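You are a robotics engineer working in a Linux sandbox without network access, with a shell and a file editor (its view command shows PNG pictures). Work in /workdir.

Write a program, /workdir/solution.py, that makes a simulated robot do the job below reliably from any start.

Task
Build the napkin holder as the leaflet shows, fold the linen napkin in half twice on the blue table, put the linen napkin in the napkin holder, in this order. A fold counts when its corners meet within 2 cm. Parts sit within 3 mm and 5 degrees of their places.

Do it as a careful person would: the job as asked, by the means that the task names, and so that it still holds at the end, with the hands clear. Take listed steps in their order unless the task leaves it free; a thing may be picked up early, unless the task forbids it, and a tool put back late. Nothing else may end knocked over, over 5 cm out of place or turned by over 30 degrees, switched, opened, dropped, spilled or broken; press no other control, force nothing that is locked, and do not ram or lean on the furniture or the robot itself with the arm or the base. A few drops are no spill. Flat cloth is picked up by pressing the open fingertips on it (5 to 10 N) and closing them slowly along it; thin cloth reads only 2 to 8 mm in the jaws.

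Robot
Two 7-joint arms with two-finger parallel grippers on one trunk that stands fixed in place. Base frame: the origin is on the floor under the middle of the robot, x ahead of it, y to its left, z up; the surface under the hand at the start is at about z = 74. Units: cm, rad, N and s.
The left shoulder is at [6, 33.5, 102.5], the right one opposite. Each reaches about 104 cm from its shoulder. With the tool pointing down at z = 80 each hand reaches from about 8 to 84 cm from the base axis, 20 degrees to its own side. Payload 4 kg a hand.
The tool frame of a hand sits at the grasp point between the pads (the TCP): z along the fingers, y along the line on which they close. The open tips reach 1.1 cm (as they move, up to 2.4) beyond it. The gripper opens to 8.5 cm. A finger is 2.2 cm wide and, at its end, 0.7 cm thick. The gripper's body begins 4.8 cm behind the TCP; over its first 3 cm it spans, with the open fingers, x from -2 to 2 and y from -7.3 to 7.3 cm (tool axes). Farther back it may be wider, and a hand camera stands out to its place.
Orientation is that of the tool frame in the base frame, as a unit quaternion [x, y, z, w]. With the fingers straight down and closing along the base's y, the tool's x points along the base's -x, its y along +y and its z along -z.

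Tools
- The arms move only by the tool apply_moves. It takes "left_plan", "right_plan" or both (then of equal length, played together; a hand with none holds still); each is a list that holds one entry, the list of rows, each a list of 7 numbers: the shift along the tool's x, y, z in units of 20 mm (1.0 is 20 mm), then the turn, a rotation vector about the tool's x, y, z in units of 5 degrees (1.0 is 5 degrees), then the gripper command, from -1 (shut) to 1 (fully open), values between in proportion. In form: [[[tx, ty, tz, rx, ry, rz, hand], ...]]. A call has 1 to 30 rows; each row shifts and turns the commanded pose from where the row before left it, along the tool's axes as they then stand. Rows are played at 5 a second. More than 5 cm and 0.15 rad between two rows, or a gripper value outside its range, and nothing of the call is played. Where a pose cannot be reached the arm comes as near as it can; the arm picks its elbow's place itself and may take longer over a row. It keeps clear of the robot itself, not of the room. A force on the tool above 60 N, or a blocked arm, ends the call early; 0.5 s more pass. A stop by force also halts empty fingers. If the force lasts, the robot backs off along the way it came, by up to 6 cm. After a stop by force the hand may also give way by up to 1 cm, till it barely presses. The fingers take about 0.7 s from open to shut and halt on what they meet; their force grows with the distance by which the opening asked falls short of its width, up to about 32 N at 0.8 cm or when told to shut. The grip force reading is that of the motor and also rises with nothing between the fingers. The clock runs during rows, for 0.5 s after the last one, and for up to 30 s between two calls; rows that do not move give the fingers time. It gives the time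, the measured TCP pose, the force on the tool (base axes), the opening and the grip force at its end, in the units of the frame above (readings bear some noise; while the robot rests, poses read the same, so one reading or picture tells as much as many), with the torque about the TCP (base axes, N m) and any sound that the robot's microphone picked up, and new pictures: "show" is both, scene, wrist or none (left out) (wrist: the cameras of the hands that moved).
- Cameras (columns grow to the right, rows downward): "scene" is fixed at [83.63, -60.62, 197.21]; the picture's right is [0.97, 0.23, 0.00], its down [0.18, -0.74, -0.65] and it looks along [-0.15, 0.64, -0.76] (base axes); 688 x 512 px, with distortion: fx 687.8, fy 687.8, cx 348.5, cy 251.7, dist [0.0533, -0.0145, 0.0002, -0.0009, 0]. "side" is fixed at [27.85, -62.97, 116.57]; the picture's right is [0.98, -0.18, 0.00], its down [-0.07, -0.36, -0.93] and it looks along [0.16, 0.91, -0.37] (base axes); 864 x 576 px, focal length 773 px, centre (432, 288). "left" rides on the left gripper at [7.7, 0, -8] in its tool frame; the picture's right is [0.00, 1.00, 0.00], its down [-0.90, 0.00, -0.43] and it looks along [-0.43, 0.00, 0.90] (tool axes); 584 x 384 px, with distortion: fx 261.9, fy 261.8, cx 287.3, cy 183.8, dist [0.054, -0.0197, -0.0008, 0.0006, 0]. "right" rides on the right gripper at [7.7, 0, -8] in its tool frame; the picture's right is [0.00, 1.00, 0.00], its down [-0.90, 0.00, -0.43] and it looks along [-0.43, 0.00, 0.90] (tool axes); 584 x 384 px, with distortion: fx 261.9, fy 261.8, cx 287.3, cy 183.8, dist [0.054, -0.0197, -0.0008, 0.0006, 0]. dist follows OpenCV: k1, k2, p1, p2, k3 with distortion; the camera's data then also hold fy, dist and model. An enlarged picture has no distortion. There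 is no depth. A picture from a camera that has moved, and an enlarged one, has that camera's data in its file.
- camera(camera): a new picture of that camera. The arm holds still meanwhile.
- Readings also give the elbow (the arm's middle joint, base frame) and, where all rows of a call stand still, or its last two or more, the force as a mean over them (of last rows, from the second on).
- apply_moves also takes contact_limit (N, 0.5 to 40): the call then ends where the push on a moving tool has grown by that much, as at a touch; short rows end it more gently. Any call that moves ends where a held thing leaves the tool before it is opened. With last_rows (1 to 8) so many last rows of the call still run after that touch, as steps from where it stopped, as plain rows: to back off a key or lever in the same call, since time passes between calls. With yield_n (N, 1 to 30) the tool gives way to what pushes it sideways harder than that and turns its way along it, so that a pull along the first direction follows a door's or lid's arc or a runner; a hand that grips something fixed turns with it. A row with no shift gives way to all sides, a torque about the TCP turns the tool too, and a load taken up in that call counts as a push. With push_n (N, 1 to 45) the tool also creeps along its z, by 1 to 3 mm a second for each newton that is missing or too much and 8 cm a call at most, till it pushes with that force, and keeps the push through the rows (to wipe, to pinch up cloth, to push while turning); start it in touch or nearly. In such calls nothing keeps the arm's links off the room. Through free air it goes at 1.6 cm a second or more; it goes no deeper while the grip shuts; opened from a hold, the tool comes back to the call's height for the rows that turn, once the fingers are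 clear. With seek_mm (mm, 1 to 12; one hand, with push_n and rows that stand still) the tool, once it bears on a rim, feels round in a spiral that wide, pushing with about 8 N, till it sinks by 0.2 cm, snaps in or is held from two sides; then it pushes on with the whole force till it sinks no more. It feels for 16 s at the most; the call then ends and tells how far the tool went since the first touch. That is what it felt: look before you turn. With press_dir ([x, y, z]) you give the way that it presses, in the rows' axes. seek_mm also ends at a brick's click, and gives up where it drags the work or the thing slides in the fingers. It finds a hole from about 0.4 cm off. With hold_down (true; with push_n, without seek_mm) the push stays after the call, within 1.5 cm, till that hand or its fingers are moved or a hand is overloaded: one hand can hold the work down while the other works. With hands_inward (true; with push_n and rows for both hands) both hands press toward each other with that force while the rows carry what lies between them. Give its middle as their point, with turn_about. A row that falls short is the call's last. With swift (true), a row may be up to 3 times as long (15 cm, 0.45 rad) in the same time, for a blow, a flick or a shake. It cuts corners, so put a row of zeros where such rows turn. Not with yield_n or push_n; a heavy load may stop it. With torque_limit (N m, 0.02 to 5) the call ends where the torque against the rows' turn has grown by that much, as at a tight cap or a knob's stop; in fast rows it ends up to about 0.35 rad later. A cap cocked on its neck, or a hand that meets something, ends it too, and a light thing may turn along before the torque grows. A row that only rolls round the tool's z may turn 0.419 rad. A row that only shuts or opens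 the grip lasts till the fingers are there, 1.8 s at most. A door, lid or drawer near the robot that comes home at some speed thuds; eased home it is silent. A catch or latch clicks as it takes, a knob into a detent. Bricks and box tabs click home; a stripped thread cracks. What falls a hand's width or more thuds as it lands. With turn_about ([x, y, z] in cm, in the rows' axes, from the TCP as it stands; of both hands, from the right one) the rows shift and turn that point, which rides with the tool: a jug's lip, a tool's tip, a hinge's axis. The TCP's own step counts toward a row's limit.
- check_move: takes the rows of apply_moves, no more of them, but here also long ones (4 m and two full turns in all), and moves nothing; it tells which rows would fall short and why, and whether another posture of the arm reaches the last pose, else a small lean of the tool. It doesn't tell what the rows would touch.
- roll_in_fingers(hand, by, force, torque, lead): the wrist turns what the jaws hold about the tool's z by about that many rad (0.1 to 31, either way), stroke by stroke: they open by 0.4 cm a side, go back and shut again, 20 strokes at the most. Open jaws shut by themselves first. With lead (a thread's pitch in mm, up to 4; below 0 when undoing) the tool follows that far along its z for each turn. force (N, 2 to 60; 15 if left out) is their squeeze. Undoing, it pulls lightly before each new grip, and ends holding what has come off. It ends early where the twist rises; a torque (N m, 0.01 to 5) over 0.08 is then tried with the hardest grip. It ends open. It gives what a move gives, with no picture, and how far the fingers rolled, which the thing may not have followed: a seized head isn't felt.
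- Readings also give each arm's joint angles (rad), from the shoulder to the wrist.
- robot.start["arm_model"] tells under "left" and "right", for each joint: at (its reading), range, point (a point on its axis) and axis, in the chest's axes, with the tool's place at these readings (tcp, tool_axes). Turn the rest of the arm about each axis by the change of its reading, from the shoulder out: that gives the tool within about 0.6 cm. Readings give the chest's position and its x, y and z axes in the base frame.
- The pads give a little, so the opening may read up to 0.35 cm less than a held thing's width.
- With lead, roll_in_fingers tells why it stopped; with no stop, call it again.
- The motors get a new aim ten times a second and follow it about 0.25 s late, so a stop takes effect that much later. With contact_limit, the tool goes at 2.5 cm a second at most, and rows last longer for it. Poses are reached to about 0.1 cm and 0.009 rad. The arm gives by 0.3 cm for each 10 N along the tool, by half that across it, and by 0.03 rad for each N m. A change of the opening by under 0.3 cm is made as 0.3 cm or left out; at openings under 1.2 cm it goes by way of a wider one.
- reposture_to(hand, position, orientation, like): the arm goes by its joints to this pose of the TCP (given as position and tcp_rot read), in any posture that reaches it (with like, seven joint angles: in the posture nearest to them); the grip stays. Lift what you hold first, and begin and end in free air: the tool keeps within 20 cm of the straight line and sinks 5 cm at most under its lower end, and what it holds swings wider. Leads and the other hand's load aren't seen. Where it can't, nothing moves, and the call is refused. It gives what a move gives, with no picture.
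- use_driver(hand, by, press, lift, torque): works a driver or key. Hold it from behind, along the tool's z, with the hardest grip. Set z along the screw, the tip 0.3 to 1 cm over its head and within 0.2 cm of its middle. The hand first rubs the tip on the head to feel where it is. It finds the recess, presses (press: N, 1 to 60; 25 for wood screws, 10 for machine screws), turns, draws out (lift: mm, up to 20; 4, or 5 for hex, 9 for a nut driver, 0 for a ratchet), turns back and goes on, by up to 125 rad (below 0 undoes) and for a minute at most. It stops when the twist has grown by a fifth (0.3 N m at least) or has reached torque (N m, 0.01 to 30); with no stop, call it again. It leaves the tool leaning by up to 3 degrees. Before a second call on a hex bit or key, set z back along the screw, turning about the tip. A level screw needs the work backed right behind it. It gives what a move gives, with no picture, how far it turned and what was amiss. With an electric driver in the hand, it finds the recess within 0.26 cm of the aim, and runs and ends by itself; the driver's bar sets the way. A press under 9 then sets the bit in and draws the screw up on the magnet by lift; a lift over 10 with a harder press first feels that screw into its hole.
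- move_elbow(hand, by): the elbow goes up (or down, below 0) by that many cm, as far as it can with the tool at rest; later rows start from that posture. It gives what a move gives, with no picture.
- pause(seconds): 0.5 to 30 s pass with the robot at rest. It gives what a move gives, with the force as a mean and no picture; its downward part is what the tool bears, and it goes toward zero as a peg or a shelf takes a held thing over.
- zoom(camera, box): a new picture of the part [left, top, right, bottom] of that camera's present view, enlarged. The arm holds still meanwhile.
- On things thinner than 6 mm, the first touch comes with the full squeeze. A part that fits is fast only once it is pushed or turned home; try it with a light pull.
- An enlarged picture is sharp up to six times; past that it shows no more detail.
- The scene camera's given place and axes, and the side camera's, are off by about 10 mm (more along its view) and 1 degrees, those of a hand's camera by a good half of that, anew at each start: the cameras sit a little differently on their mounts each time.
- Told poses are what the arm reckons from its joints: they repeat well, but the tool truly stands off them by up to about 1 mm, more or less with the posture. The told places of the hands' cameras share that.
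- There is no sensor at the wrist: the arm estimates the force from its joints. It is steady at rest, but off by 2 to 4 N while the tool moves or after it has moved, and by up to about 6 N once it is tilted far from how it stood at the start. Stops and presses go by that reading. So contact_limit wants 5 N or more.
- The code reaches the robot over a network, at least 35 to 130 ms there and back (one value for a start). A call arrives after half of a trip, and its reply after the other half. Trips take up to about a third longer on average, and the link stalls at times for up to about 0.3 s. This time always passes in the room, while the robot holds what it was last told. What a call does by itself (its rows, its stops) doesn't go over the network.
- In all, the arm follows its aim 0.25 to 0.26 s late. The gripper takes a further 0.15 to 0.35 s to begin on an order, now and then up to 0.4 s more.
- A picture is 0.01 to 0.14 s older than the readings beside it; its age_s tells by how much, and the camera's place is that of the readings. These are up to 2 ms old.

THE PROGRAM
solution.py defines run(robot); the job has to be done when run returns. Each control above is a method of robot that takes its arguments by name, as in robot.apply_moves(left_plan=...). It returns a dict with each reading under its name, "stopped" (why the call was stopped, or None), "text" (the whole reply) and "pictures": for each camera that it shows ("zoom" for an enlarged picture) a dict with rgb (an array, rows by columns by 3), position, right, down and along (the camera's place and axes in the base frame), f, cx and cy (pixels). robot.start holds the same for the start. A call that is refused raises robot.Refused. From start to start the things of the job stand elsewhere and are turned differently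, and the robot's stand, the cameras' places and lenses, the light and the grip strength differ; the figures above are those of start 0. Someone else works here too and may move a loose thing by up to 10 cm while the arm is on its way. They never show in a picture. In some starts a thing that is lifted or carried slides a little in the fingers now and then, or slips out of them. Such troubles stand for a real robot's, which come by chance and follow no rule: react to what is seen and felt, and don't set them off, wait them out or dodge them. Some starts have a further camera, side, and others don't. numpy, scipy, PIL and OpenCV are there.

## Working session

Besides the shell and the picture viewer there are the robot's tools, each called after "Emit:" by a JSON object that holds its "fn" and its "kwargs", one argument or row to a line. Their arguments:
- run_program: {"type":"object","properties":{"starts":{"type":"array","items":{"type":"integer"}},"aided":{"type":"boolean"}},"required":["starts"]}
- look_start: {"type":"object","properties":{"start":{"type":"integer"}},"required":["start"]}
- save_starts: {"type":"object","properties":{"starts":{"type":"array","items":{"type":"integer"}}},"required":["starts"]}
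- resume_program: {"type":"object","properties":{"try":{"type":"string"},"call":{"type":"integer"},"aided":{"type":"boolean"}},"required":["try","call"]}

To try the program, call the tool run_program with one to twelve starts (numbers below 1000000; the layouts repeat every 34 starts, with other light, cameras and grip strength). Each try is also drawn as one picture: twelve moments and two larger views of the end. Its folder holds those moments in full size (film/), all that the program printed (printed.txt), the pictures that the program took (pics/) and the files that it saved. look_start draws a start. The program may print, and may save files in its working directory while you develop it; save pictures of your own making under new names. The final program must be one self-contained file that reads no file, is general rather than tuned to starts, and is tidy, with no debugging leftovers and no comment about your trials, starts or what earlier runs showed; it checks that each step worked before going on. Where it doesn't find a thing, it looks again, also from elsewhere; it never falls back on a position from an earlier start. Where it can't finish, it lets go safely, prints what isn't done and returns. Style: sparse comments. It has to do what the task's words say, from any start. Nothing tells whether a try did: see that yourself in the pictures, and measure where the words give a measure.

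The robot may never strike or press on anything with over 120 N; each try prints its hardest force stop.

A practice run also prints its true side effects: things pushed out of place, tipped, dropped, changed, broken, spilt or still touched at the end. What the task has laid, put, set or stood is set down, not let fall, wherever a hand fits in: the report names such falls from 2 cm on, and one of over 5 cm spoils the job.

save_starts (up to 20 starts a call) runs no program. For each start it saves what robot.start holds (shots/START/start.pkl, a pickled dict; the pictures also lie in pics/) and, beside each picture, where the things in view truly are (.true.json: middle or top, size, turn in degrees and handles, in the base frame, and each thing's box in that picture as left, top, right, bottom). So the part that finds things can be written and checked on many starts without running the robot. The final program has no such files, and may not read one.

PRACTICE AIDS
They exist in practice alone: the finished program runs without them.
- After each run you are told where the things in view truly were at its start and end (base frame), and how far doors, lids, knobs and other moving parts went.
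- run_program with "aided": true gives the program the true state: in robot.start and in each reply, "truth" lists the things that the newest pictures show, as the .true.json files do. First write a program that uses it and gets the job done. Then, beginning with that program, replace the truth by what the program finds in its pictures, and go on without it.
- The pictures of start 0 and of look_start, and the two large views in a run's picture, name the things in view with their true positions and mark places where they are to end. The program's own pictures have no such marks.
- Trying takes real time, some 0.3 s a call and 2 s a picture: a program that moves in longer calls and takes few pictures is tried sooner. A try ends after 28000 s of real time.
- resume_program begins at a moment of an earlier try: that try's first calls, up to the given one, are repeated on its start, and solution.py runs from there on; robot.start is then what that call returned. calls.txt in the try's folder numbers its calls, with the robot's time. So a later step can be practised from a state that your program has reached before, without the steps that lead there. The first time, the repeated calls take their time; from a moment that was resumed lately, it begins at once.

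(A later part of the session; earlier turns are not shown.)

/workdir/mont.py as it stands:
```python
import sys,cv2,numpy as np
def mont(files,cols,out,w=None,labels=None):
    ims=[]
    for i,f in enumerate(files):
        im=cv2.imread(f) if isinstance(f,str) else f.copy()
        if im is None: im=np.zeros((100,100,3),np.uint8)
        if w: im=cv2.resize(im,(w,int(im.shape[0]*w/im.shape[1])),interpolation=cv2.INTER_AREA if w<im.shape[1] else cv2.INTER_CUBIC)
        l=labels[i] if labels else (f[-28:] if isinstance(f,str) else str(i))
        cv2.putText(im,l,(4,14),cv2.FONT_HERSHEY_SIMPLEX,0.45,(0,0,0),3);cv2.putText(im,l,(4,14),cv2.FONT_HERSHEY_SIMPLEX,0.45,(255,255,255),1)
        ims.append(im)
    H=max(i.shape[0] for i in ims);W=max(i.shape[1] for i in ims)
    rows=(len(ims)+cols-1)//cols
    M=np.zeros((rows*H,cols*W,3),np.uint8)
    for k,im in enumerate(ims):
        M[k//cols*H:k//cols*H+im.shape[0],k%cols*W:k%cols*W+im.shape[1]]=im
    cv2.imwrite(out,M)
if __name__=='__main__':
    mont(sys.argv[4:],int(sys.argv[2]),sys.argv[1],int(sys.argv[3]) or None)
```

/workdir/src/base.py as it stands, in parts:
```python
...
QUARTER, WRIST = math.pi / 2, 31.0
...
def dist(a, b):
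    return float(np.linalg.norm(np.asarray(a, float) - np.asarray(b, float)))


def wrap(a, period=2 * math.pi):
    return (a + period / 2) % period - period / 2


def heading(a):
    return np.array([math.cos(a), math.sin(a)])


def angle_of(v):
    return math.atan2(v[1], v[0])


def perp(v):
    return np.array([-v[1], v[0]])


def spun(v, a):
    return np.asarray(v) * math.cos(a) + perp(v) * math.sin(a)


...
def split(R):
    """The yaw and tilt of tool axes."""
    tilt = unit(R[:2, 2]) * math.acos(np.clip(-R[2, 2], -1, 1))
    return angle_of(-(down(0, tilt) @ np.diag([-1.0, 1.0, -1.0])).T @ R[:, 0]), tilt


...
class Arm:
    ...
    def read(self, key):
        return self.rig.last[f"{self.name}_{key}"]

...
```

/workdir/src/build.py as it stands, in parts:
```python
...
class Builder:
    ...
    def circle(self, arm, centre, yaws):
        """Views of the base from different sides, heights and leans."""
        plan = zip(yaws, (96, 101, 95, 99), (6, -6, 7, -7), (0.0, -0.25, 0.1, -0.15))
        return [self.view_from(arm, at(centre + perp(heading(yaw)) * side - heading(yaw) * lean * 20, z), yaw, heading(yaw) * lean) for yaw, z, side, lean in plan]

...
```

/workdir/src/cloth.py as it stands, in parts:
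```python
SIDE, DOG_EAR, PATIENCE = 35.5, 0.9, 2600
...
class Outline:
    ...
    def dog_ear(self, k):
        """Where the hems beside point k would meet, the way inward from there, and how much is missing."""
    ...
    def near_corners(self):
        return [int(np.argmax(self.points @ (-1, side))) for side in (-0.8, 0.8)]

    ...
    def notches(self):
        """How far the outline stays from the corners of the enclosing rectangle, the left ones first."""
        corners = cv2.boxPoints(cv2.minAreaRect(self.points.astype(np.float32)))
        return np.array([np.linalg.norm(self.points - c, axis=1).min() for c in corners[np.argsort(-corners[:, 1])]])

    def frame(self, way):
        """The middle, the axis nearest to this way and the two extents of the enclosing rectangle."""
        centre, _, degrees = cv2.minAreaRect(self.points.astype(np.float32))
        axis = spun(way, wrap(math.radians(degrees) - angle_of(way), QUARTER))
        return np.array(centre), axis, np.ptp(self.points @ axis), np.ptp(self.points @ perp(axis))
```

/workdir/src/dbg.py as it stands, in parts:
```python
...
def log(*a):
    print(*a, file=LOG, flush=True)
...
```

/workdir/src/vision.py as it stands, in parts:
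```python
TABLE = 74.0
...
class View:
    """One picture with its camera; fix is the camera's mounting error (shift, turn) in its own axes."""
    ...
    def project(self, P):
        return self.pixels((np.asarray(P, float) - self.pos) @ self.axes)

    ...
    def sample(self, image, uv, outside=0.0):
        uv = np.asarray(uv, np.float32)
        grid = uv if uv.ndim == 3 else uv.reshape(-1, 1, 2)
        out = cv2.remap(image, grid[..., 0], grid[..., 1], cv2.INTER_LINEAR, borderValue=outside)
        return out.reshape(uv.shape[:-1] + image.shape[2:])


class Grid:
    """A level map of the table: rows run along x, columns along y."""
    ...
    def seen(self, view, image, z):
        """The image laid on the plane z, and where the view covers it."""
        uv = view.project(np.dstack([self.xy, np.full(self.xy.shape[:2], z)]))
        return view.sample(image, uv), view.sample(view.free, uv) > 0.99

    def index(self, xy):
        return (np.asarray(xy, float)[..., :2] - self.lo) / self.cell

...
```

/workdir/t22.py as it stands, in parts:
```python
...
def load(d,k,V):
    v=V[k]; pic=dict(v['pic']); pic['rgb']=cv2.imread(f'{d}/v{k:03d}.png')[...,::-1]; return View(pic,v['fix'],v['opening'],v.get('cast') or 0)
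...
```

```bash
cd /workdir; cat > t41.py <<'E'
import sys,re,glob,numpy as np,pickle,cv2
exec(''.join(open(f'src/{n}.py').read() for n in 'base vision parts stray build cloth fold'.split()))
rows=[]
for d in sorted(sum((glob.glob(f'runs/{r}_*') for r in sys.argv[1:]),[])):
    try: L=[l for l in open(d+'/log.txt') if '] ' in l and 'TEXT' not in l]
    except: continue
    V=None; stage=None; k=0
    for i,l in enumerate(L):
        if ' mishap ' in l or ' round ' in l: stage=None
        if ' combed ' in l: stage='F1'; k+=1; n1=n2=0
        if stage and (' seen ' in l or ' stowed ' in l) and (' F1 ' in l or ' F2 ' in l):
            V=V or pickle.load(open(d+'/views.pkl','rb'))
            v=int(re.search(r' v(\d+)\]',l)[1]); W=V[v]
            t=[t for t in W['truth'] if t['name']=='linen napkin']
            if not t: continue
            g=lambda l,w:np.array(re.search(' '+w+r' \[(.*?)\]',l)[1].split(),float)
            if ' F1 ' in l: tag=f'a{n1}'; n1+=1; e=(np.linalg.norm(g(l,'near')),np.linalg.norm(g(l,'far'))); c=np.array([g(l,'near'),g(l,'far')])
            else: tag='s' if ' stowed ' in l else f'b{n2}'; n2+=1; e=(float(re.search(r'F2 max (\S+)',l)[1]),); c=np.c_[g(l,'x'),g(l,'y'),g(l,'z')]
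            rows.append(dict(d=d,k=k,v=v,tag=tag,e=e,c=c,K=np.array(t[0]['own_corners']),top=t[0]['top_z'],W={q:W.get(q) for q in ('pic','fix','opening','cast','outline','p','R')}))
pickle.dump(rows,open('folds.pkl','wb')); print(len(rows))
E
python3 t41.py 060 061 062 065 071 074
cat > fl.py <<'E'
import pickle,cv2,numpy as np
from mont import mont
exec(''.join(open(f'/workdir/src/{n}.py').read() for n in 'base vision parts stray build cloth fold'.split()))
np.set_printoptions(precision=2,suppress=True,linewidth=200,sign=' ')
ROWS=pickle.load(open('folds.pkl','rb'))
def view(r):
    W=r['W']; pic=dict(W['pic']); pic['rgb']=cv2.imread(f"{r['d']}/v{r['v']:03d}.png")[...,::-1]
    return View(pic,W['fix'],W['opening'],W['cast'] or 0)
def ortho(r,hx,hy,cell=0.08):
    P=r['W']['outline']; c=(P.min(0)+P.max(0))/2
    g=Grid(c-(hx,hy),c+(hx,hy),cell); v=view(r)
    im,ok=g.seen(v,v.rgb[...,::-1].copy(),TABLE+0.2)
    return g,im
def name(r): return f"{r['d'][5:8]}_{r['d'][14:]} v{r['v']}"
E
cat > t42.py <<'E'
from fl import *
R=sorted([r for r in ROWS if r['tag']=='a0'],key=lambda r:-max(r['e']))
ims=[]
for r in R[:12]+R[30:66:3]:
    g,im=ortho(r,20,11,0.1); im=np.ascontiguousarray(im)
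    for k in r['K']: cv2.circle(im,tuple(int(x) for x in g.index(k)[::-1]),2,(0,0,255),-1)
    im=np.ascontiguousarray(im[::-1,::-1])
    cv2.putText(im,name(r)+f" {r['e'][0]:.1f} {r['e'][1]:.1f}",(2,12),0,0.42,(255,255,255),1); ims.append(im[:400,:220])
cv2.imwrite('v/a.png',np.vstack([np.hstack(ims[i:i+8]) for i in (0,8,16)]))
E
python3 t42.py
```

```text
412
```

View /workdir/v/a.png

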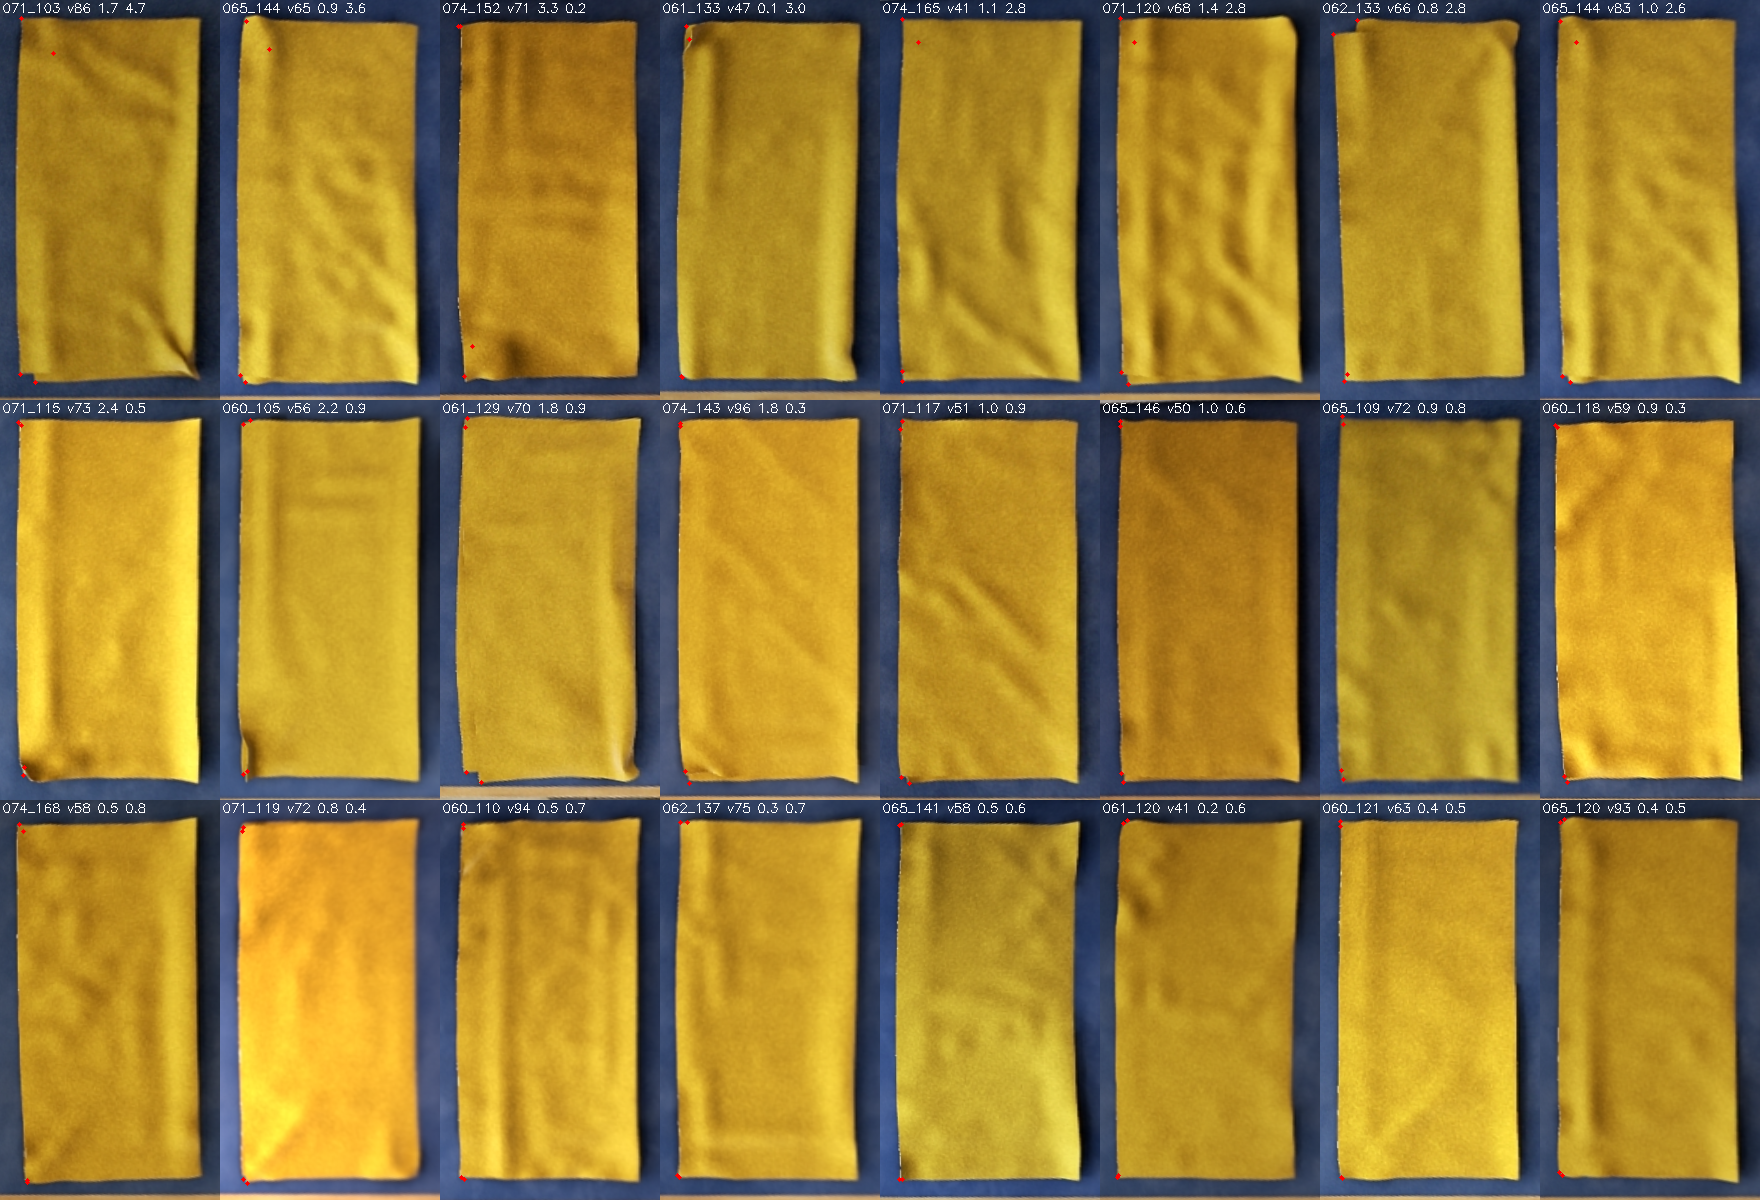

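```bash
cd /workdir; cat > t43.py <<'E'
from fl import *
import re,itertools
class O(Outline):
    def __init__(s,P): s.points=P
for (d,k),G in itertools.groupby(ROWS,key=lambda r:(r['d'],r['k'])):
    G={r['tag']:r for r in G}
    if 'a0' not in G: continue
    a=G['a0']; o=O(a['W']['outline']); _,_,l,w=o.frame(X); n=o.notches()[:2].max()
    rej=not SIDE - 0.6 < l < SIDE + 1.2 or not SIDE / 2 - 0.3 < w < SIDE / 2 + 1.2 or n > 1.45
    t=f"{d[5:8]}_{d[14:]} F1 {a['e'][0]:.1f} {a['e'][1]:.1f} ({l:.1f} {w:.1f} n{n:.1f}){'R' if rej else ' '}"
    bs=[G[q] for q in sorted(G) if q[0]=='b']
    if bs:
        o=O(bs[0]['W']['outline']); _,_,l,w=o.frame(X); n=o.notches().max()
        rej=not SIDE / 2 - 0.5 < l < SIDE / 2 + 1.1 or w > SIDE / 2 + 1.6 or n > 1.7
        t+=f" F2 {bs[0]['e'][0]:.1f} ({l:.1f} {w:.1f} n{n:.1f}){'R' if rej else ' '} "+' '.join(f"{b['e'][0]:.1f}" for b in bs[1:])
        L=open(d+'/log.txt').read().split('\n'); 
        tk=[x for x in L if ' took ' in x and re.search(r' v(\d+)\]',x) and int(re.search(r' v(\d+)\]',x)[1]) in (bs[-1]['v']+1,)]
        if tk and len(bs)>1: t+=' w '+' '.join(tk[0].split('took w ')[1].split()[:2])
    if 's' in G: t+=f" S {G['s']['e'][0]:.1f}"+(' <<<' if G['s']['e'][0]>1.9 else '')
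    print(t)
E
python3 t43.py
```

```text
060_105 F1 2.2 0.9 (36.4 18.4 n1.0)  F2 1.3 (18.1 18.5 n0.7)  1.1 w 0.36 0.36 S 1.1
060_107 F1 0.6 1.8 (36.3 18.7 n1.1)  F2 1.1 (18.0 18.5 n1.0)  1.1 w 0.4 0.29 S 3.3 <<<
060_110 F1 0.2 0.5 (36.2 18.3 n0.8)  F2 16.7 (16.8 18.6 n0.7)R 
060_110 F1 0.5 0.7 (36.5 18.4 n1.0)  F2 12.2 (18.2 18.9 n0.8)  12.3 w 0.27 0.15 S 4.8 <<<
060_112 F1 0.5 0.7 (36.5 18.4 n0.7)  F2 2.0 (18.5 18.6 n1.0)  2.1 w 1.21 0.32 S 2.6 <<<
060_116 F1 0.5 1.0 (36.5 18.1 n0.8)  F2 19.7 (11.5 18.0 n0.7)R  S 15.6 <<<
060_118 F1 0.9 0.3 (36.2 18.6 n0.9)  F2 1.4 (18.3 18.8 n1.0)  1.1 w 1.19 0.32 S 2.3 <<<
060_121 F1 0.4 0.5 (36.2 18.5 n0.7)  F2 1.3 (18.0 18.6 n1.0)  1.0 w 0.38 0.32
060_125 F1 0.7 0.4 (36.5 18.3 n0.9)  F2 1.4 (18.1 18.9 n0.7)  1.5 w 0.43 0.28 S 4.0 <<<
060_133 F1 1.1 1.0 (36.7 18.3 n0.9)R
061_102 F1 1.1 1.2 (36.8 18.7 n1.3)R
061_104 F1 0.4 0.4 (36.5 18.6 n0.9)  F2 0.8 (18.2 18.7 n0.7)  0.9 1.1 w 0.28 0.37 S 0.8
061_106 F1 0.4 0.3 (36.2 18.4 n0.9)  F2 0.7 (18.1 18.7 n0.9)  0.6 1.7 0.5 1.4 w 0.32 0.64 S 4.0 <<<
061_109 F1 1.3 0.8 (36.1 18.5 n1.1)  F2 2.1 (17.7 18.4 n1.7)R 1.7 2.0 1.8 1.8 w 0.29 0.29 S 1.7
061_111 F1 0.9 0.9 (36.6 18.4 n1.0)  F2 1.5 (18.3 19.1 n1.2)  1.6 1.6 1.4 1.4 w 0.32 0.32 S 1.5
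061_113 F1 1.3 0.7 (36.5 18.5 n0.8) 
061_113 F1 0.3 0.6 (36.4 18.6 n0.8)  F2 1.5 (18.0 18.7 n0.9)  1.4 1.8
061_116 F1 0.3 0.7 (36.2 18.3 n0.8)  F2 0.8 (17.8 18.4 n0.7)  0.8 0.9 0.7 1.5 w 0.32 0.36 S 0.9
061_120 F1 0.2 0.6 (36.1 18.6 n0.9)  F2 1.1 (18.1 18.8 n0.8)  1.1 1.8 0.9 2.0 1.4 1.4 1.8
061_126 F1 0.9 0.9 (36.7 18.6 n0.9)R
061_129 F1 1.8 0.9 (36.7 18.4 n1.6)R
061_133 F1 0.1 3.0 (36.1 18.2 n1.0) 
061_133 F1 1.0 0.1 (36.5 18.2 n1.0) 
062_106 F1 0.4 0.3 (35.9 18.5 n0.9)  F2 1.0 (18.3 18.5 n0.8)  0.8 2.3 2.5 2.6 2.4 2.9 w 0.36 0.41 S 3.1 <<<
062_111 F1 0.5 0.8 (36.1 18.4 n0.8)  F2 1.2 (18.0 18.3 n0.7)  1.2 2.2 w 0.36 0.47 S 1.7
062_113 F1 1.3 1.0 (36.7 18.6 n1.2)R
062_113 F1 1.2 1.4 (36.8 18.6 n1.1)R
062_116 F1 0.2 0.4 (36.3 18.1 n0.7)  F2 1.1 (18.0 18.5 n0.7)  1.0 2.3 2.0 w 0.36 0.48 S 0.8
062_133 F1 0.8 2.8 (36.3 18.6 n1.6)R
062_137 F1 0.3 0.7 (36.3 18.6 n0.9) 
062_139 F1 0.1 0.4 (36.5 18.5 n1.1)  F2 1.1 (18.3 18.3 n0.8)  1.1 2.5 w 0.28 0.53 S 1.6
062_141 F1 0.9 1.1 (36.5 18.4 n1.2)  F2 1.6 (18.2 18.8 n1.0)  1.6 3.8 3.6 3.2 3.0 3.1 w 0.28 0.4 S 4.4 <<<
062_144 F1 0.3 0.8 (36.4 18.0 n0.6) 
062_146 F1 0.1 0.7 (36.1 18.4 n0.9)  F2 0.7 (18.2 18.7 n0.9)  0.8 2.7 2.0 2.3 2.2 2.9 2.5 2.0 w 0.23 0.52
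062_153 F1 0.5 0.1 (36.3 18.5 n0.7)  F2 0.6 (18.2 18.5 n0.7)  0.6 1.7 1.7 w 0.29 0.36 S 0.5
065_106 F1 0.4 0.3 (36.3 18.1 n0.9)  F2 1.4 (17.6 18.8 n1.4)  0.9 1.6 w 0.41 0.92 S 1.8
065_109 F1 0.9 0.8 (36.4 18.4 n0.8)  F2 1.4 (18.2 18.6 n1.1)  1.2 1.2 w 0.36 0.48 S 0.8
065_111 F1 1.3 0.3 (36.7 18.4 n0.9)  F2 1.3 (18.5 18.6 n1.1)  1.2 1.4 w 0.29 0.51 S 1.4
065_113 F1 0.8 0.9 (36.7 18.4 n0.8)  F2 1.5 (18.4 18.6 n1.1)  1.3 2.6 w 0.36 0.57 S 1.8
065_116 F1 0.0 0.4 (36.4 18.4 n0.9)  F2 1.8 (18.3 18.6 n0.9)  1.6 2.2 w 0.28 0.4 S 1.3
065_120 F1 0.4 0.5 (36.6 18.3 n0.9)  F2 1.9 (18.0 18.5 n1.0)  1.8 1.9 w 0.28 0.28 S 2.6 <<<
065_129 F1 0.8 0.8 (36.4 18.6 n1.1)  F2 1.0 (18.5 18.4 n0.9)  0.8 0.9 w 0.32 0.43 S 0.6
065_133 F1 0.7 0.7 (36.3 18.4 n0.8)  F2 1.6 (18.2 18.5 n0.8)  1.4 1.7 w 0.29 0.49 S 0.8
065_137 F1 1.0 0.9 (36.8 18.5 n1.1)R
065_141 F1 0.5 0.6 (35.9 18.6 n0.7)  F2 0.9 (18.3 18.8 n1.0)  0.9 0.9 w 0.33 0.45 S 0.6
065_144 F1 0.9 3.6 (36.9 18.3 n1.0)R
065_144 F1 1.0 2.6 (37.0 18.2 n1.0)R
065_146 F1 1.0 0.6 (36.4 18.4 n0.8)  F2 1.4 (18.5 18.8 n1.3)  1.4 1.5 w 0.36 0.36 S 0.8
071_103 F1 1.7 4.7 (36.5 18.6 n1.1) 
071_106 F1 0.5 1.0 (36.3 18.3 n1.2)  F2 1.2 (18.2 18.7 n1.1)  1.1 1.2 w 0.28 0.43 S 1.0
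071_108 F1 0.9 1.5 (36.5 18.4 n0.9)  F2 2.1 (17.8 19.1 n1.1)  2.6 2.8 w 0.29 0.44 S 2.6 <<<
071_113 F1 0.5 0.7 (36.5 18.2 n0.6)  F2 0.6 (18.4 18.8 n0.9)  0.6 1.2 w 0.27 0.57 S 0.8
071_115 F1 2.4 0.5 (36.6 18.6 n1.3)  F2 2.0 (18.4 18.6 n0.9)  2.0 2.8 w 0.3 0.42 S 0.9
071_117 F1 1.0 0.9 (36.5 18.1 n0.8)  F2 2.1 (18.3 19.0 n1.3)  2.2 2.0 w 0.35 0.48 S 1.5
071_119 F1 0.8 0.4 (36.2 18.2 n0.9)  F2 1.4 (18.5 18.8 n0.9)  1.4 1.8 w 0.28 0.28 S 1.8
071_120 F1 1.4 2.8 (36.9 18.5 n1.0)R
071_122 F1 1.0 0.7 (36.6 18.5 n0.9)  F2 1.6 (18.0 18.6 n1.0)  1.6 1.8 w 0.29 0.48 S 1.1
071_123 F1 1.3 0.9 (36.8 18.3 n0.9)R
071_123 F1 1.6 0.6 (36.3 18.5 n0.8)  F2 1.7 (18.3 18.6 n0.8)  1.7 1.9 w 0.27 0.4 S 0.7
071_124 F1 1.1 0.4 (36.4 18.6 n0.8)  F2 0.9 (18.4 18.8 n0.8)  0.9 1.0 1.0 0.9 w 0.36 0.53 S 0.7
071_127 F1 0.2 0.3 (36.2 18.5 n0.9)  F2 1.4 (18.4 18.9 n0.9)  1.4 1.8 w 0.32 0.55 S 0.9
074_143 F1 1.8 0.3 (36.4 18.1 n1.0)  F2 2.6 (18.5 18.5 n1.1)  2.5 2.6 w 0.29 0.44 S 2.3 <<<
074_145 F1 0.3 0.4 (36.4 18.6 n1.3)  F2 1.5 (18.5 18.8 n0.9)  1.4 1.7 w 0.33 0.45 S 2.0 <<<
074_148 F1 0.4 0.3 (36.5 18.5 n1.1)  F2 1.5 (18.5 18.4 n0.9)  1.4 1.8 w 0.37 0.43 S 0.9
074_150 F1 0.4 0.3 (36.6 18.6 n0.9)  F2 1.6 (18.6 18.6 n0.9)  1.4 2.0 w 0.28 0.44 S 1.3
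074_152 F1 0.6 0.5 (36.4 18.5 n1.0)  F2 1.0 (18.1 18.3 n0.7)  1.0
074_152 F1 3.3 0.2 (36.1 18.3 n0.9)  F2 3.0 (18.2 18.3 n0.9)  2.9 2.9 w 0.32 0.51 S 3.4 <<<
074_165 F1 1.1 2.8 (36.2 18.5 n0.8)  F2 3.2 (17.6 18.6 n1.1)  3.2 3.6 w 0.36 0.4 S 3.9 <<<
074_167 F1 1.1 1.0 (36.8 18.2 n1.0)R
074_167 F1 0.9 0.7 (36.4 18.2 n0.8)  F2 0.9 (18.3 18.5 n1.0)  0.9 1.0 w 0.32 0.52 S 1.4
074_168 F1 0.9 0.7 (36.8 18.5 n1.0)R
074_168 F1 0.5 0.8 (36.5 18.4 n0.8)  F2 1.4 (18.4 18.6 n0.8)  1.3
074_170 F1 0.2 0.5 (36.5 18.5 n0.9)  F2 1.1 (18.5 18.8 n0.9)  1.1 1.0 w 0.29 0.52 S 0.9
074_178 F1 1.5 0.3 (36.7 18.4 n1.1)R
074_178 F1 0.4 0.4 (36.0 18.3 n0.5)  F2 0.9 (18.5 18.8 n1.2)  0.9 0.9 w 0.34 0.46 S 0.9
074_180 F1 0.4 0.5 (36.2 18.6 n0.9)  F2 1.4 (18.0 18.7 n1.7)  1.3 1.3 w 0.28 0.28 S 1.4
```

```bash
cd /workdir; python3 t35.py 074 071 065 062 061 060 >/dev/null; cat > t44.py <<'E'
from fl import *
R=pickle.load(open('f1b.pkl','rb'))
D=[]
for r in R:
    K=r['K']
    if max(K[0,2],K[3,2])>74.75 or abs(r['fa'][1])>1.3 or abs(r['ne'][0])>2: continue
    dr,dl=dist(K[0,:2],r['right']),dist(K[3,:2],r['left'])
    tsk=dist(K[0,:2],r['left'])-dist(K[3,:2],r['right'])
    new='074' in r['d']
    sh=np.clip(0.35*r['skew']-0.15,-0.45,0.25)*new
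    D.append([(r['ne'][0]+r['fa'][0])/2,(r['ne'][1]-r['fa'][1])/2,(r['ne'][1]+r['fa'][1])/2,r['skew'],tsk-0.447*(dl-dr),dr-dl,sh,new,dr+dl,angle_of(r['left']-r['right'])-QUARTER,r['widths'][0]-r['widths'][1]])
D=np.array(D); print(len(D))
def reg(y,cols,names):
    A=np.c_[np.ones(len(D)),D[:,cols]]; c=np.linalg.lstsq(A,D[:,y],rcond=None)[0]; e=D[:,y]-A@c; se=np.sqrt(np.diag(np.linalg.inv(A.T@A)))*e.std()
    print(y,names,c,se,round(e.std(),2))
reg(0,[4,5],'shear dr-dl'); reg(0,[4,5,6],'shear dr-dl shift'); reg(0,[3,6],'skew shift'); reg(0,[3,6,7],'skew shift new'); reg(0,[3,9,10,7],'skew ang wd new')
reg(1,[4,5,6],''); reg(1,[3,6,9],'');reg(2,[8,3],'')
E
python3 t44.py; sed -n 1,60p t33.py
```

```text
60
0 shear dr-dl [ 0.25 -0.79  0.44] [ 0.04  0.08  0.19] 0.33
0 shear dr-dl shift [ 0.24 -0.78  0.42 -0.74] [ 0.05  0.08  0.19  0.87] 0.33
0 skew shift [ 0.31 -0.83 -0.54] [ 0.05  0.09  0.86] 0.33
0 skew shift new [ 0.28 -0.87  1.25  0.31] [ 0.05  0.08  1.16  0.14] 0.31
0 skew ang wd new [ 0.31 -0.87 -2.6   0.04  0.2 ] [ 0.06  0.08  0.98  0.1   0.1 ] 0.3
1  [ 0.08 -0.16  0.31  0.54] [ 0.04  0.06  0.15  0.67] 0.25
1  [ 0.12 -0.17  0.57 -1.27] [ 0.04  0.07  0.67  0.83] 0.25
2  [-11.1    0.32  -0.01] [ 5.48  0.15  0.06] 0.23
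import sys,re,glob,numpy as np
np.set_printoptions(precision=2,suppress=True,linewidth=200)
for d in sorted(sum((glob.glob(f'runs/{r}_*') for r in sys.argv[1:]),[])):
    L=[l for l in open(d+'/log.txt') if '] ' in l and 'TEXT' not in l]
    for i,l in enumerate(L):
        if 'seen' in l and 'F2' in l and 'took' in L[i-1]:
            g=lambda l:(np.array(re.search(r' x \[(.*?)\]',l)[1].split(),float),np.array(re.search(r' y \[(.*?)\]',l)[1].split(),float),float(re.search(r'max (\S+)',l)[1]))
            x,y,m=g(l)
            ks=[np.array(eval(re.search(r'K (\S+)',k)[1])) for k in L[i-4:i] if 'took' in k and re.search(r'K \[',k)]
            lean=[k.split()[-1] for k in L[i-5:i] if ' lean ' in k]
            c=[k for k in L[:i] if ' corner ' in k][-1]
            far=np.array(re.findall(r'\[([^\[\]]*)\]',c)[2].split(),float)
            k0,k1=ks[-3],ks[-2]
            fin=[k for k in L[i:] if 'stowed' in k and 'F2' in k]
            print(d[5:],lean,'max',m,'fin',g(fin[0])[2] if fin else None,'up-low',np.array([x[:2].mean()-x[2:].mean(),y[:2].mean()-y[2:].mean()]),'aimerr',far-k0[2:,:2].mean(0),'held-far',k1[:2,:2].mean(0)-far,'lowmove',(k1-k0)[2:,:2].mean(0),'pair',(k0[1]-k0[0])[:2],(k1[1]-k1[0])[:2],np.array([x[1]-x[0],y[1]-y[0]]),'low',np.array([x[3]-x[2],y[3]-y[2]]))
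```

```bash
cd /workdir; cat > t45.py <<'E'
from fl import *
import re
for r in ROWS:
    if r['tag']=='s' and r['d'][5:8] in('065','071','074'):
        V=pickle.load(open(r['d']+'/views.pkl','rb'))
        T=[t for w in V[r['v']-3:r['v']+1] for t in w['truth'] or [] if t['name']=='napkin holder' and 'centre' in t][-1]
        N=[t for t in V[r['v']]['truth'] if t['name']=='linen napkin'][0]
        yaw=wrap(math.radians(T['yaw']),QUARTER); n=heading(yaw); c=np.array(T['centre'][:2])
        L=[l for l in open(r['d']+'/log.txt') if 'stowed' in l][-1]
        off=np.array(re.search(r'off \[(.*?)\]',L)[1].split(),float)
        K=r['K']; k=(K[:,:2]-c)@np.c_[n,perp(n)]
        print(name(r),f'yaw {yaw:5.2f}','off',off@np.c_[n,perp(n)],'corner max',k.max(0),'z',K[:,2].max(),'e',r['e'],re.search(r'size \S+ \S+',L)[0])
R=pickle.load(open('f1b.pkl','rb'))
D=np.array([(r['skew'],angle_of(r['left']-r['right'])-QUARTER,angle_of((r['left']+r['right'])-(r['K'][0,:2]+r['K'][3,:2]))) for r in R if max(r['K'][0,2],r['K'][3,2])<74.75])
print(D.mean(0),D.std(0)); print(np.corrcoef(D.T))
E
python3 t45.py
```

```text
065_106 v88 yaw -0.03 off [ 0.58  1.41] corner max [  9.36  10.03] z 77.2 e (1.8,) size 18.61 18.09
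065_109 v84 yaw -0.10 off [ 0.67  0.84] corner max [ 9.6   9.83] z 76.5 e (0.8,) size 18.24 18.56
065_111 v67 yaw  0.02 off [ 0.35  1.29] corner max [ 10.26   9.53] z 76.9 e (1.4,) size 18.61 17.84
065_113 v65 yaw -0.07 off [ 0.35  0.89] corner max [ 9.56  9.75] z 77.2 e (1.8,) size 18.17 17.84
065_116 v69 yaw  0.05 off [ 0.16  0.51] corner max [ 9.63  8.42] z 77.2 e (1.3,) size 18.24 18.51
065_120 v105 yaw  0.00 off [ 0.73  0.45] corner max [ 9.8  9.2] z 77.2 e (2.6,) size 18.06 17.65
065_129 v59 yaw -0.09 off [ 1.13  1.16] corner max [ 10.35   9.34] z 76.3 e (0.6,) size 17.92 18.36
065_133 v54 yaw  0.02 off [ 0.78  0.8 ] corner max [ 9.86  9.33] z 76.4 e (0.8,) size 18.06 18.22
065_141 v70 yaw  0.00 off [ 0.39  0.54] corner max [ 9.7  8.7] z 76.5 e (0.6,) size 18.44 17.84
065_146 v62 yaw  0.00 off [ 0.41  0.91] corner max [ 9.8  9.6] z 76.2 e (0.8,) size 18.19 18.07
071_106 v79 yaw -0.03 off [ 0.78  1.03] corner max [ 9.98  9.25] z 76.5 e (1.0,) size 18.31 18.02
071_108 v77 yaw  0.00 off [ 0.84  0.6 ] corner max [ 10.3   9.2] z 77.0 e (2.6,) size 18.22 19.02
071_113 v64 yaw -0.07 off [ 0.78  1.28] corner max [ 9.95  9.89] z 76.5 e (0.8,) size 17.99 17.50
071_115 v88 yaw  0.00 off [ 0.94  0.83] corner max [ 10.5   9.1] z 76.8 e (0.9,) size 18.40 18.50
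071_117 v63 yaw -0.12 off [ 0.85  0.32] corner max [ 9.83  9.07] z 76.3 e (1.5,) size 18.23 17.78
071_119 v84 yaw -0.05 off [ 0.28  0.44] corner max [ 9.46  9.46] z 76.7 e (1.8,) size 18.48 18.43
071_122 v57 yaw  0.02 off [ 0.53  0.79] corner max [ 9.55  9.45] z 76.3 e (1.1,) size 18.14 18.40
071_123 v91 yaw  0.02 off [ 0.14  0.67] corner max [ 9.56  9.04] z 76.6 e (0.7,) size 18.30 18.30
071_124 v61 yaw  0.02 off [ 0.62  0.79] corner max [ 9.67  9.73] z 76.5 e (0.7,) size 18.45 18.00
071_127 v62 yaw  0.02 off [ 0.38  0.34] corner max [ 9.17  9.54] z 76.4 e (0.9,) size 18.47 18.27
074_143 v108 yaw -0.09 off [ 0.62  0.64] corner max [ 9.43  9.26] z 77.1 e (2.3,) size 18.22 17.98
074_145 v53 yaw  0.03 off [ 0.98  1.46] corner max [ 10.3    9.07] z 78.2 e (2.0,) size 18.94 17.31
074_148 v54 yaw -0.02 off [ 0.67  0.3 ] corner max [ 10.06   8.57] z 76.6 e (0.9,) size 18.13 18.29
074_150 v91 yaw  0.05 off [ 0.57  0.4 ] corner max [ 9.94  9.12] z 76.4 e (1.3,) size 18.04 18.07
074_152 v83 yaw -0.07 off [ 0.37  1.32] corner max [ 8.98  9.52] z 78.2 e (3.4,) size 18.14 18.02
074_165 v53 yaw  0.02 off [ 0.64  1.51] corner max [  9.75  10.44] z 76.9 e (3.9,) size 18.12 18.93
074_167 v84 yaw  0.00 off [ 0.45  0.89] corner max [ 9.7  9.6] z 77.0 e (1.4,) size 18.45 17.40
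074_170 v54 yaw -0.12 off [ 0.53  0.67] corner max [ 9.84  9.27] z 76.3 e (0.9,) size 18.28 17.96
074_178 v88 yaw  0.02 off [ 0.66  0.05] corner max [ 10.15   8.43] z 76.4 e (0.9,) size 18.18 18.04
074_180 v65 yaw  0.00 off [ 0.    1.28] corner max [ 9.4  9.5] z 76.2 e (1.4,) size 18.46 18.03
[ 0.15  0.01  0.02] [ 0.51  0.04  0.04]
[[ 1.   -0.17  0.21]
 [-0.17  1.    0.92]
 [ 0.21  0.92  1.  ]]
```

```bash
cd /workdir; cat > t46.py <<'E'
from fl import *
import re,glob
class O(Outline):
    def __init__(s,P): s.points=P; s.seen=np.ones(len(P),bool)
out=[]
for d in sorted(sum((glob.glob(f'runs/{r}_*') for r in '060 061 062 065 071 074'.split()),[])):
    try: V=pickle.load(open(d+'/views.pkl','rb'))
    except: continue
    for l in open(d+'/log.txt'):
        m=re.search(r' v(\d+)\] seen area (\S+)',l)
        if not m or float(m[2])<0.8 or ' K [' not in l: continue
        v=int(m[1]); o=O(V[v]['outline']); K=np.array(eval(re.search(r'K (\S+)',l)[1]))
        for side,k in enumerate(o.near_corners()):
            c,inw,miss=o.dog_ear(k); t=K[np.argmin(np.linalg.norm(K[:,:2]-c,axis=1))]
            if miss==0: continue
            crops=[]
            for w in (v-1,v):
                if V[w]['arm']!='left': continue
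                vw=view(dict(d=d,v=w,W=V[w])); a=np.arange(-1.5,7,0.1); e1,e2=spun(inw,-math.pi/4),spun(inw,math.pi/4)
                P=c+a[:,None,None]*e1+a[None,:,None]*e2
                uv=vw.project(np.dstack([P,np.full(P.shape[:2],TABLE+0.15)]))
                if (vw.sample(vw.free,uv)>0.99).mean()>0.9: crops.append((dist(vw.pos[:2],c),vw.sample(np.ascontiguousarray(vw.rgb[...,::-1]),uv),vw.pos))
            out.append(dict(d=d,v=v,side=side,c=c,inw=inw,miss=miss,t=t,crops=sorted(crops,key=lambda c:c[0])))
pickle.dump(out,open('ears.pkl','wb')); print(len(out))
S=sorted([o for o in out if o['crops'] and o['miss']<0.9],key=lambda o:-o['t'][2])
print(np.histogram([o['t'][2] for o in S],[74,74.3,74.6,74.9,75.2,75.5,78]))
ims=[];labs=[]
for o in S[:30]+S[60::8][:18]:
    ims.append(cv2.resize(o['crops'][0][1],None,fx=2,fy=2)); labs.append(f"z{o['t'][2]} m{o['miss']:.1f} in{(o['t'][:2]-o['c'])@o['inw']:.1f}")
mont(ims,8,'v/a.png',170,labs)
E
python3 t46.py
```

```text
Traceback (most recent call last):
  File "/workdir/t46.py", line 19, in <module>
    vw=view(dict(d=d,v=w,W=V[w])); a=np.arange(-1.5,7,0.1); e1,e2=spun(inw,-math.pi/4),spun(inw,math.pi/4)
  File "/workdir/fl.py", line 8, in view
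    return View(pic,W['fix'],W['opening'],W['cast'] or 0)
                                          ~^^^^^^^^
KeyError: 'cast'
```

View /workdir/v/a.png

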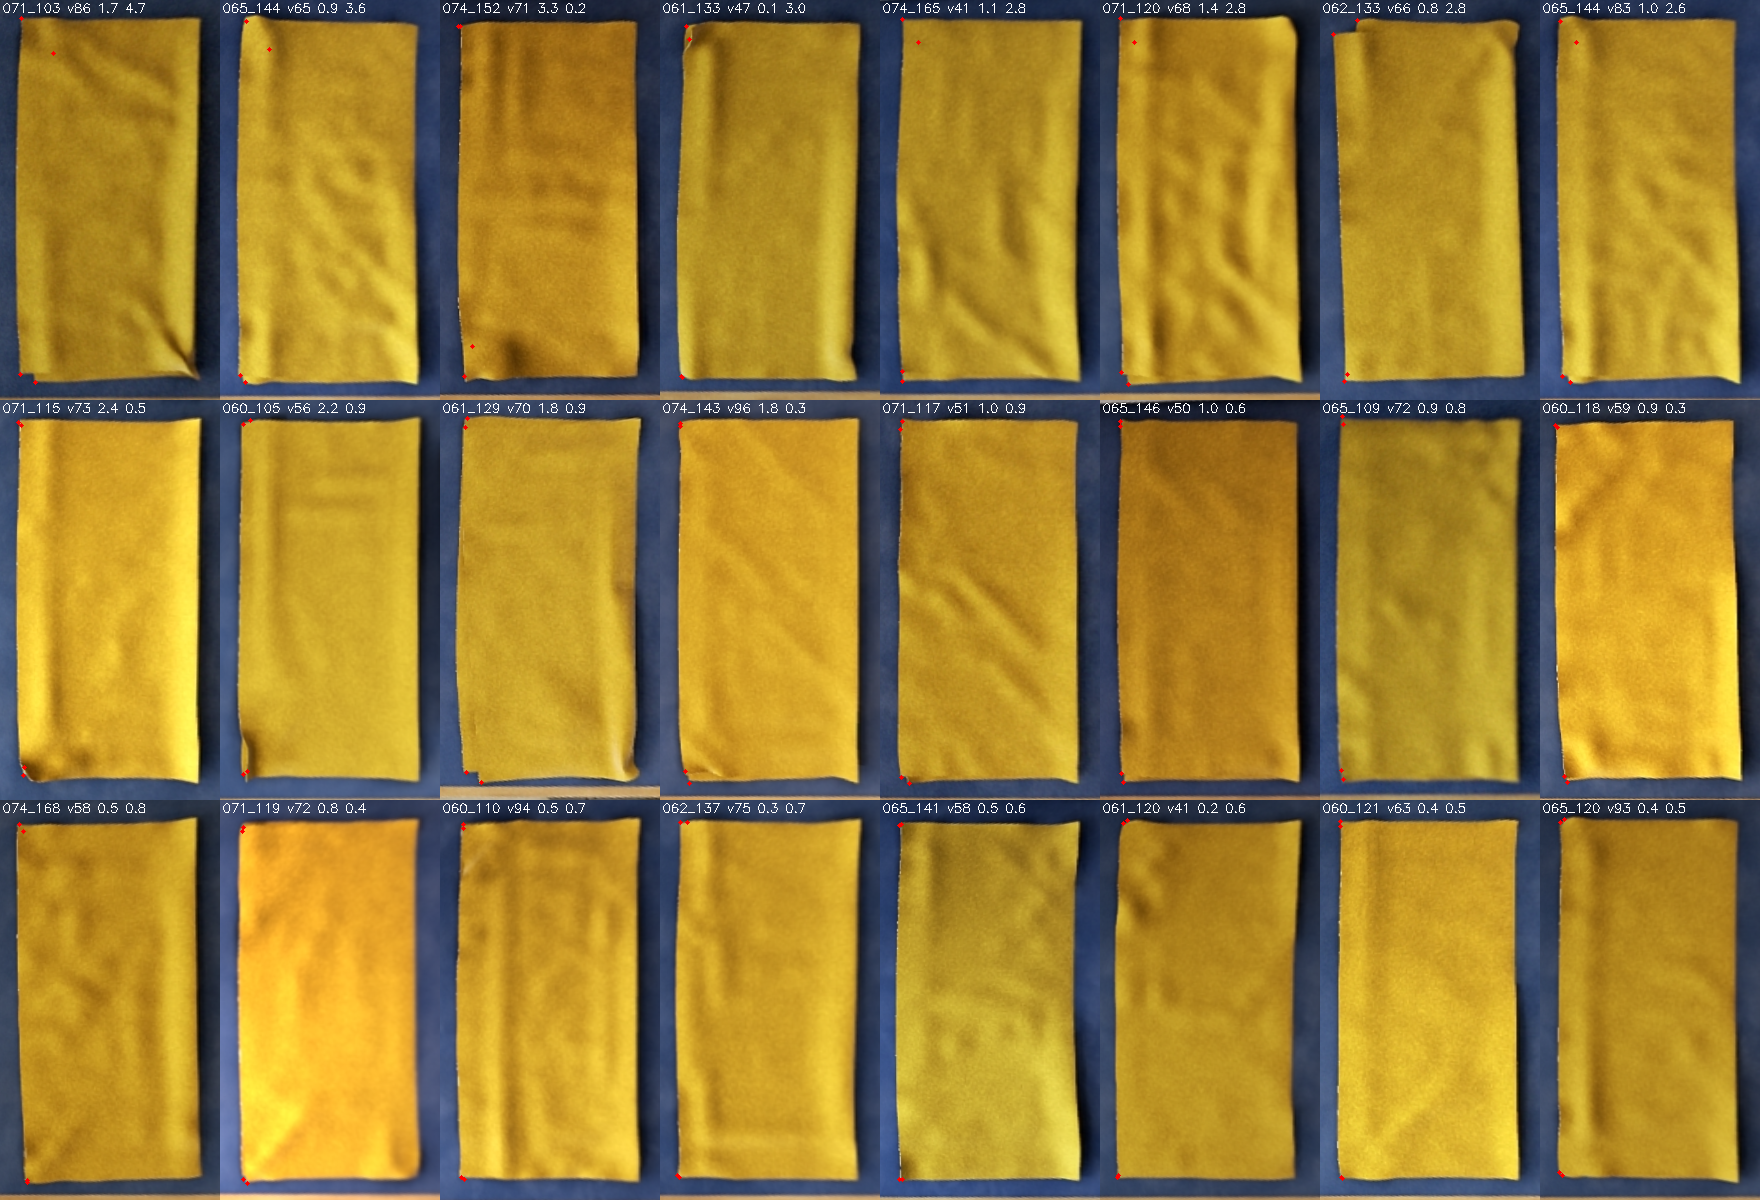

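```bash
cd /workdir; sed -i "s/W\['cast'\] or 0/W.get('cast') or 0/" fl.py; python3 t46.py
```

```text
322
(array([ 234,   33,   15,    6,    4,   17]), array([ 74. ,  74.3,  74.6,  74.9,  75.2,  75.5,  78. ]))
```

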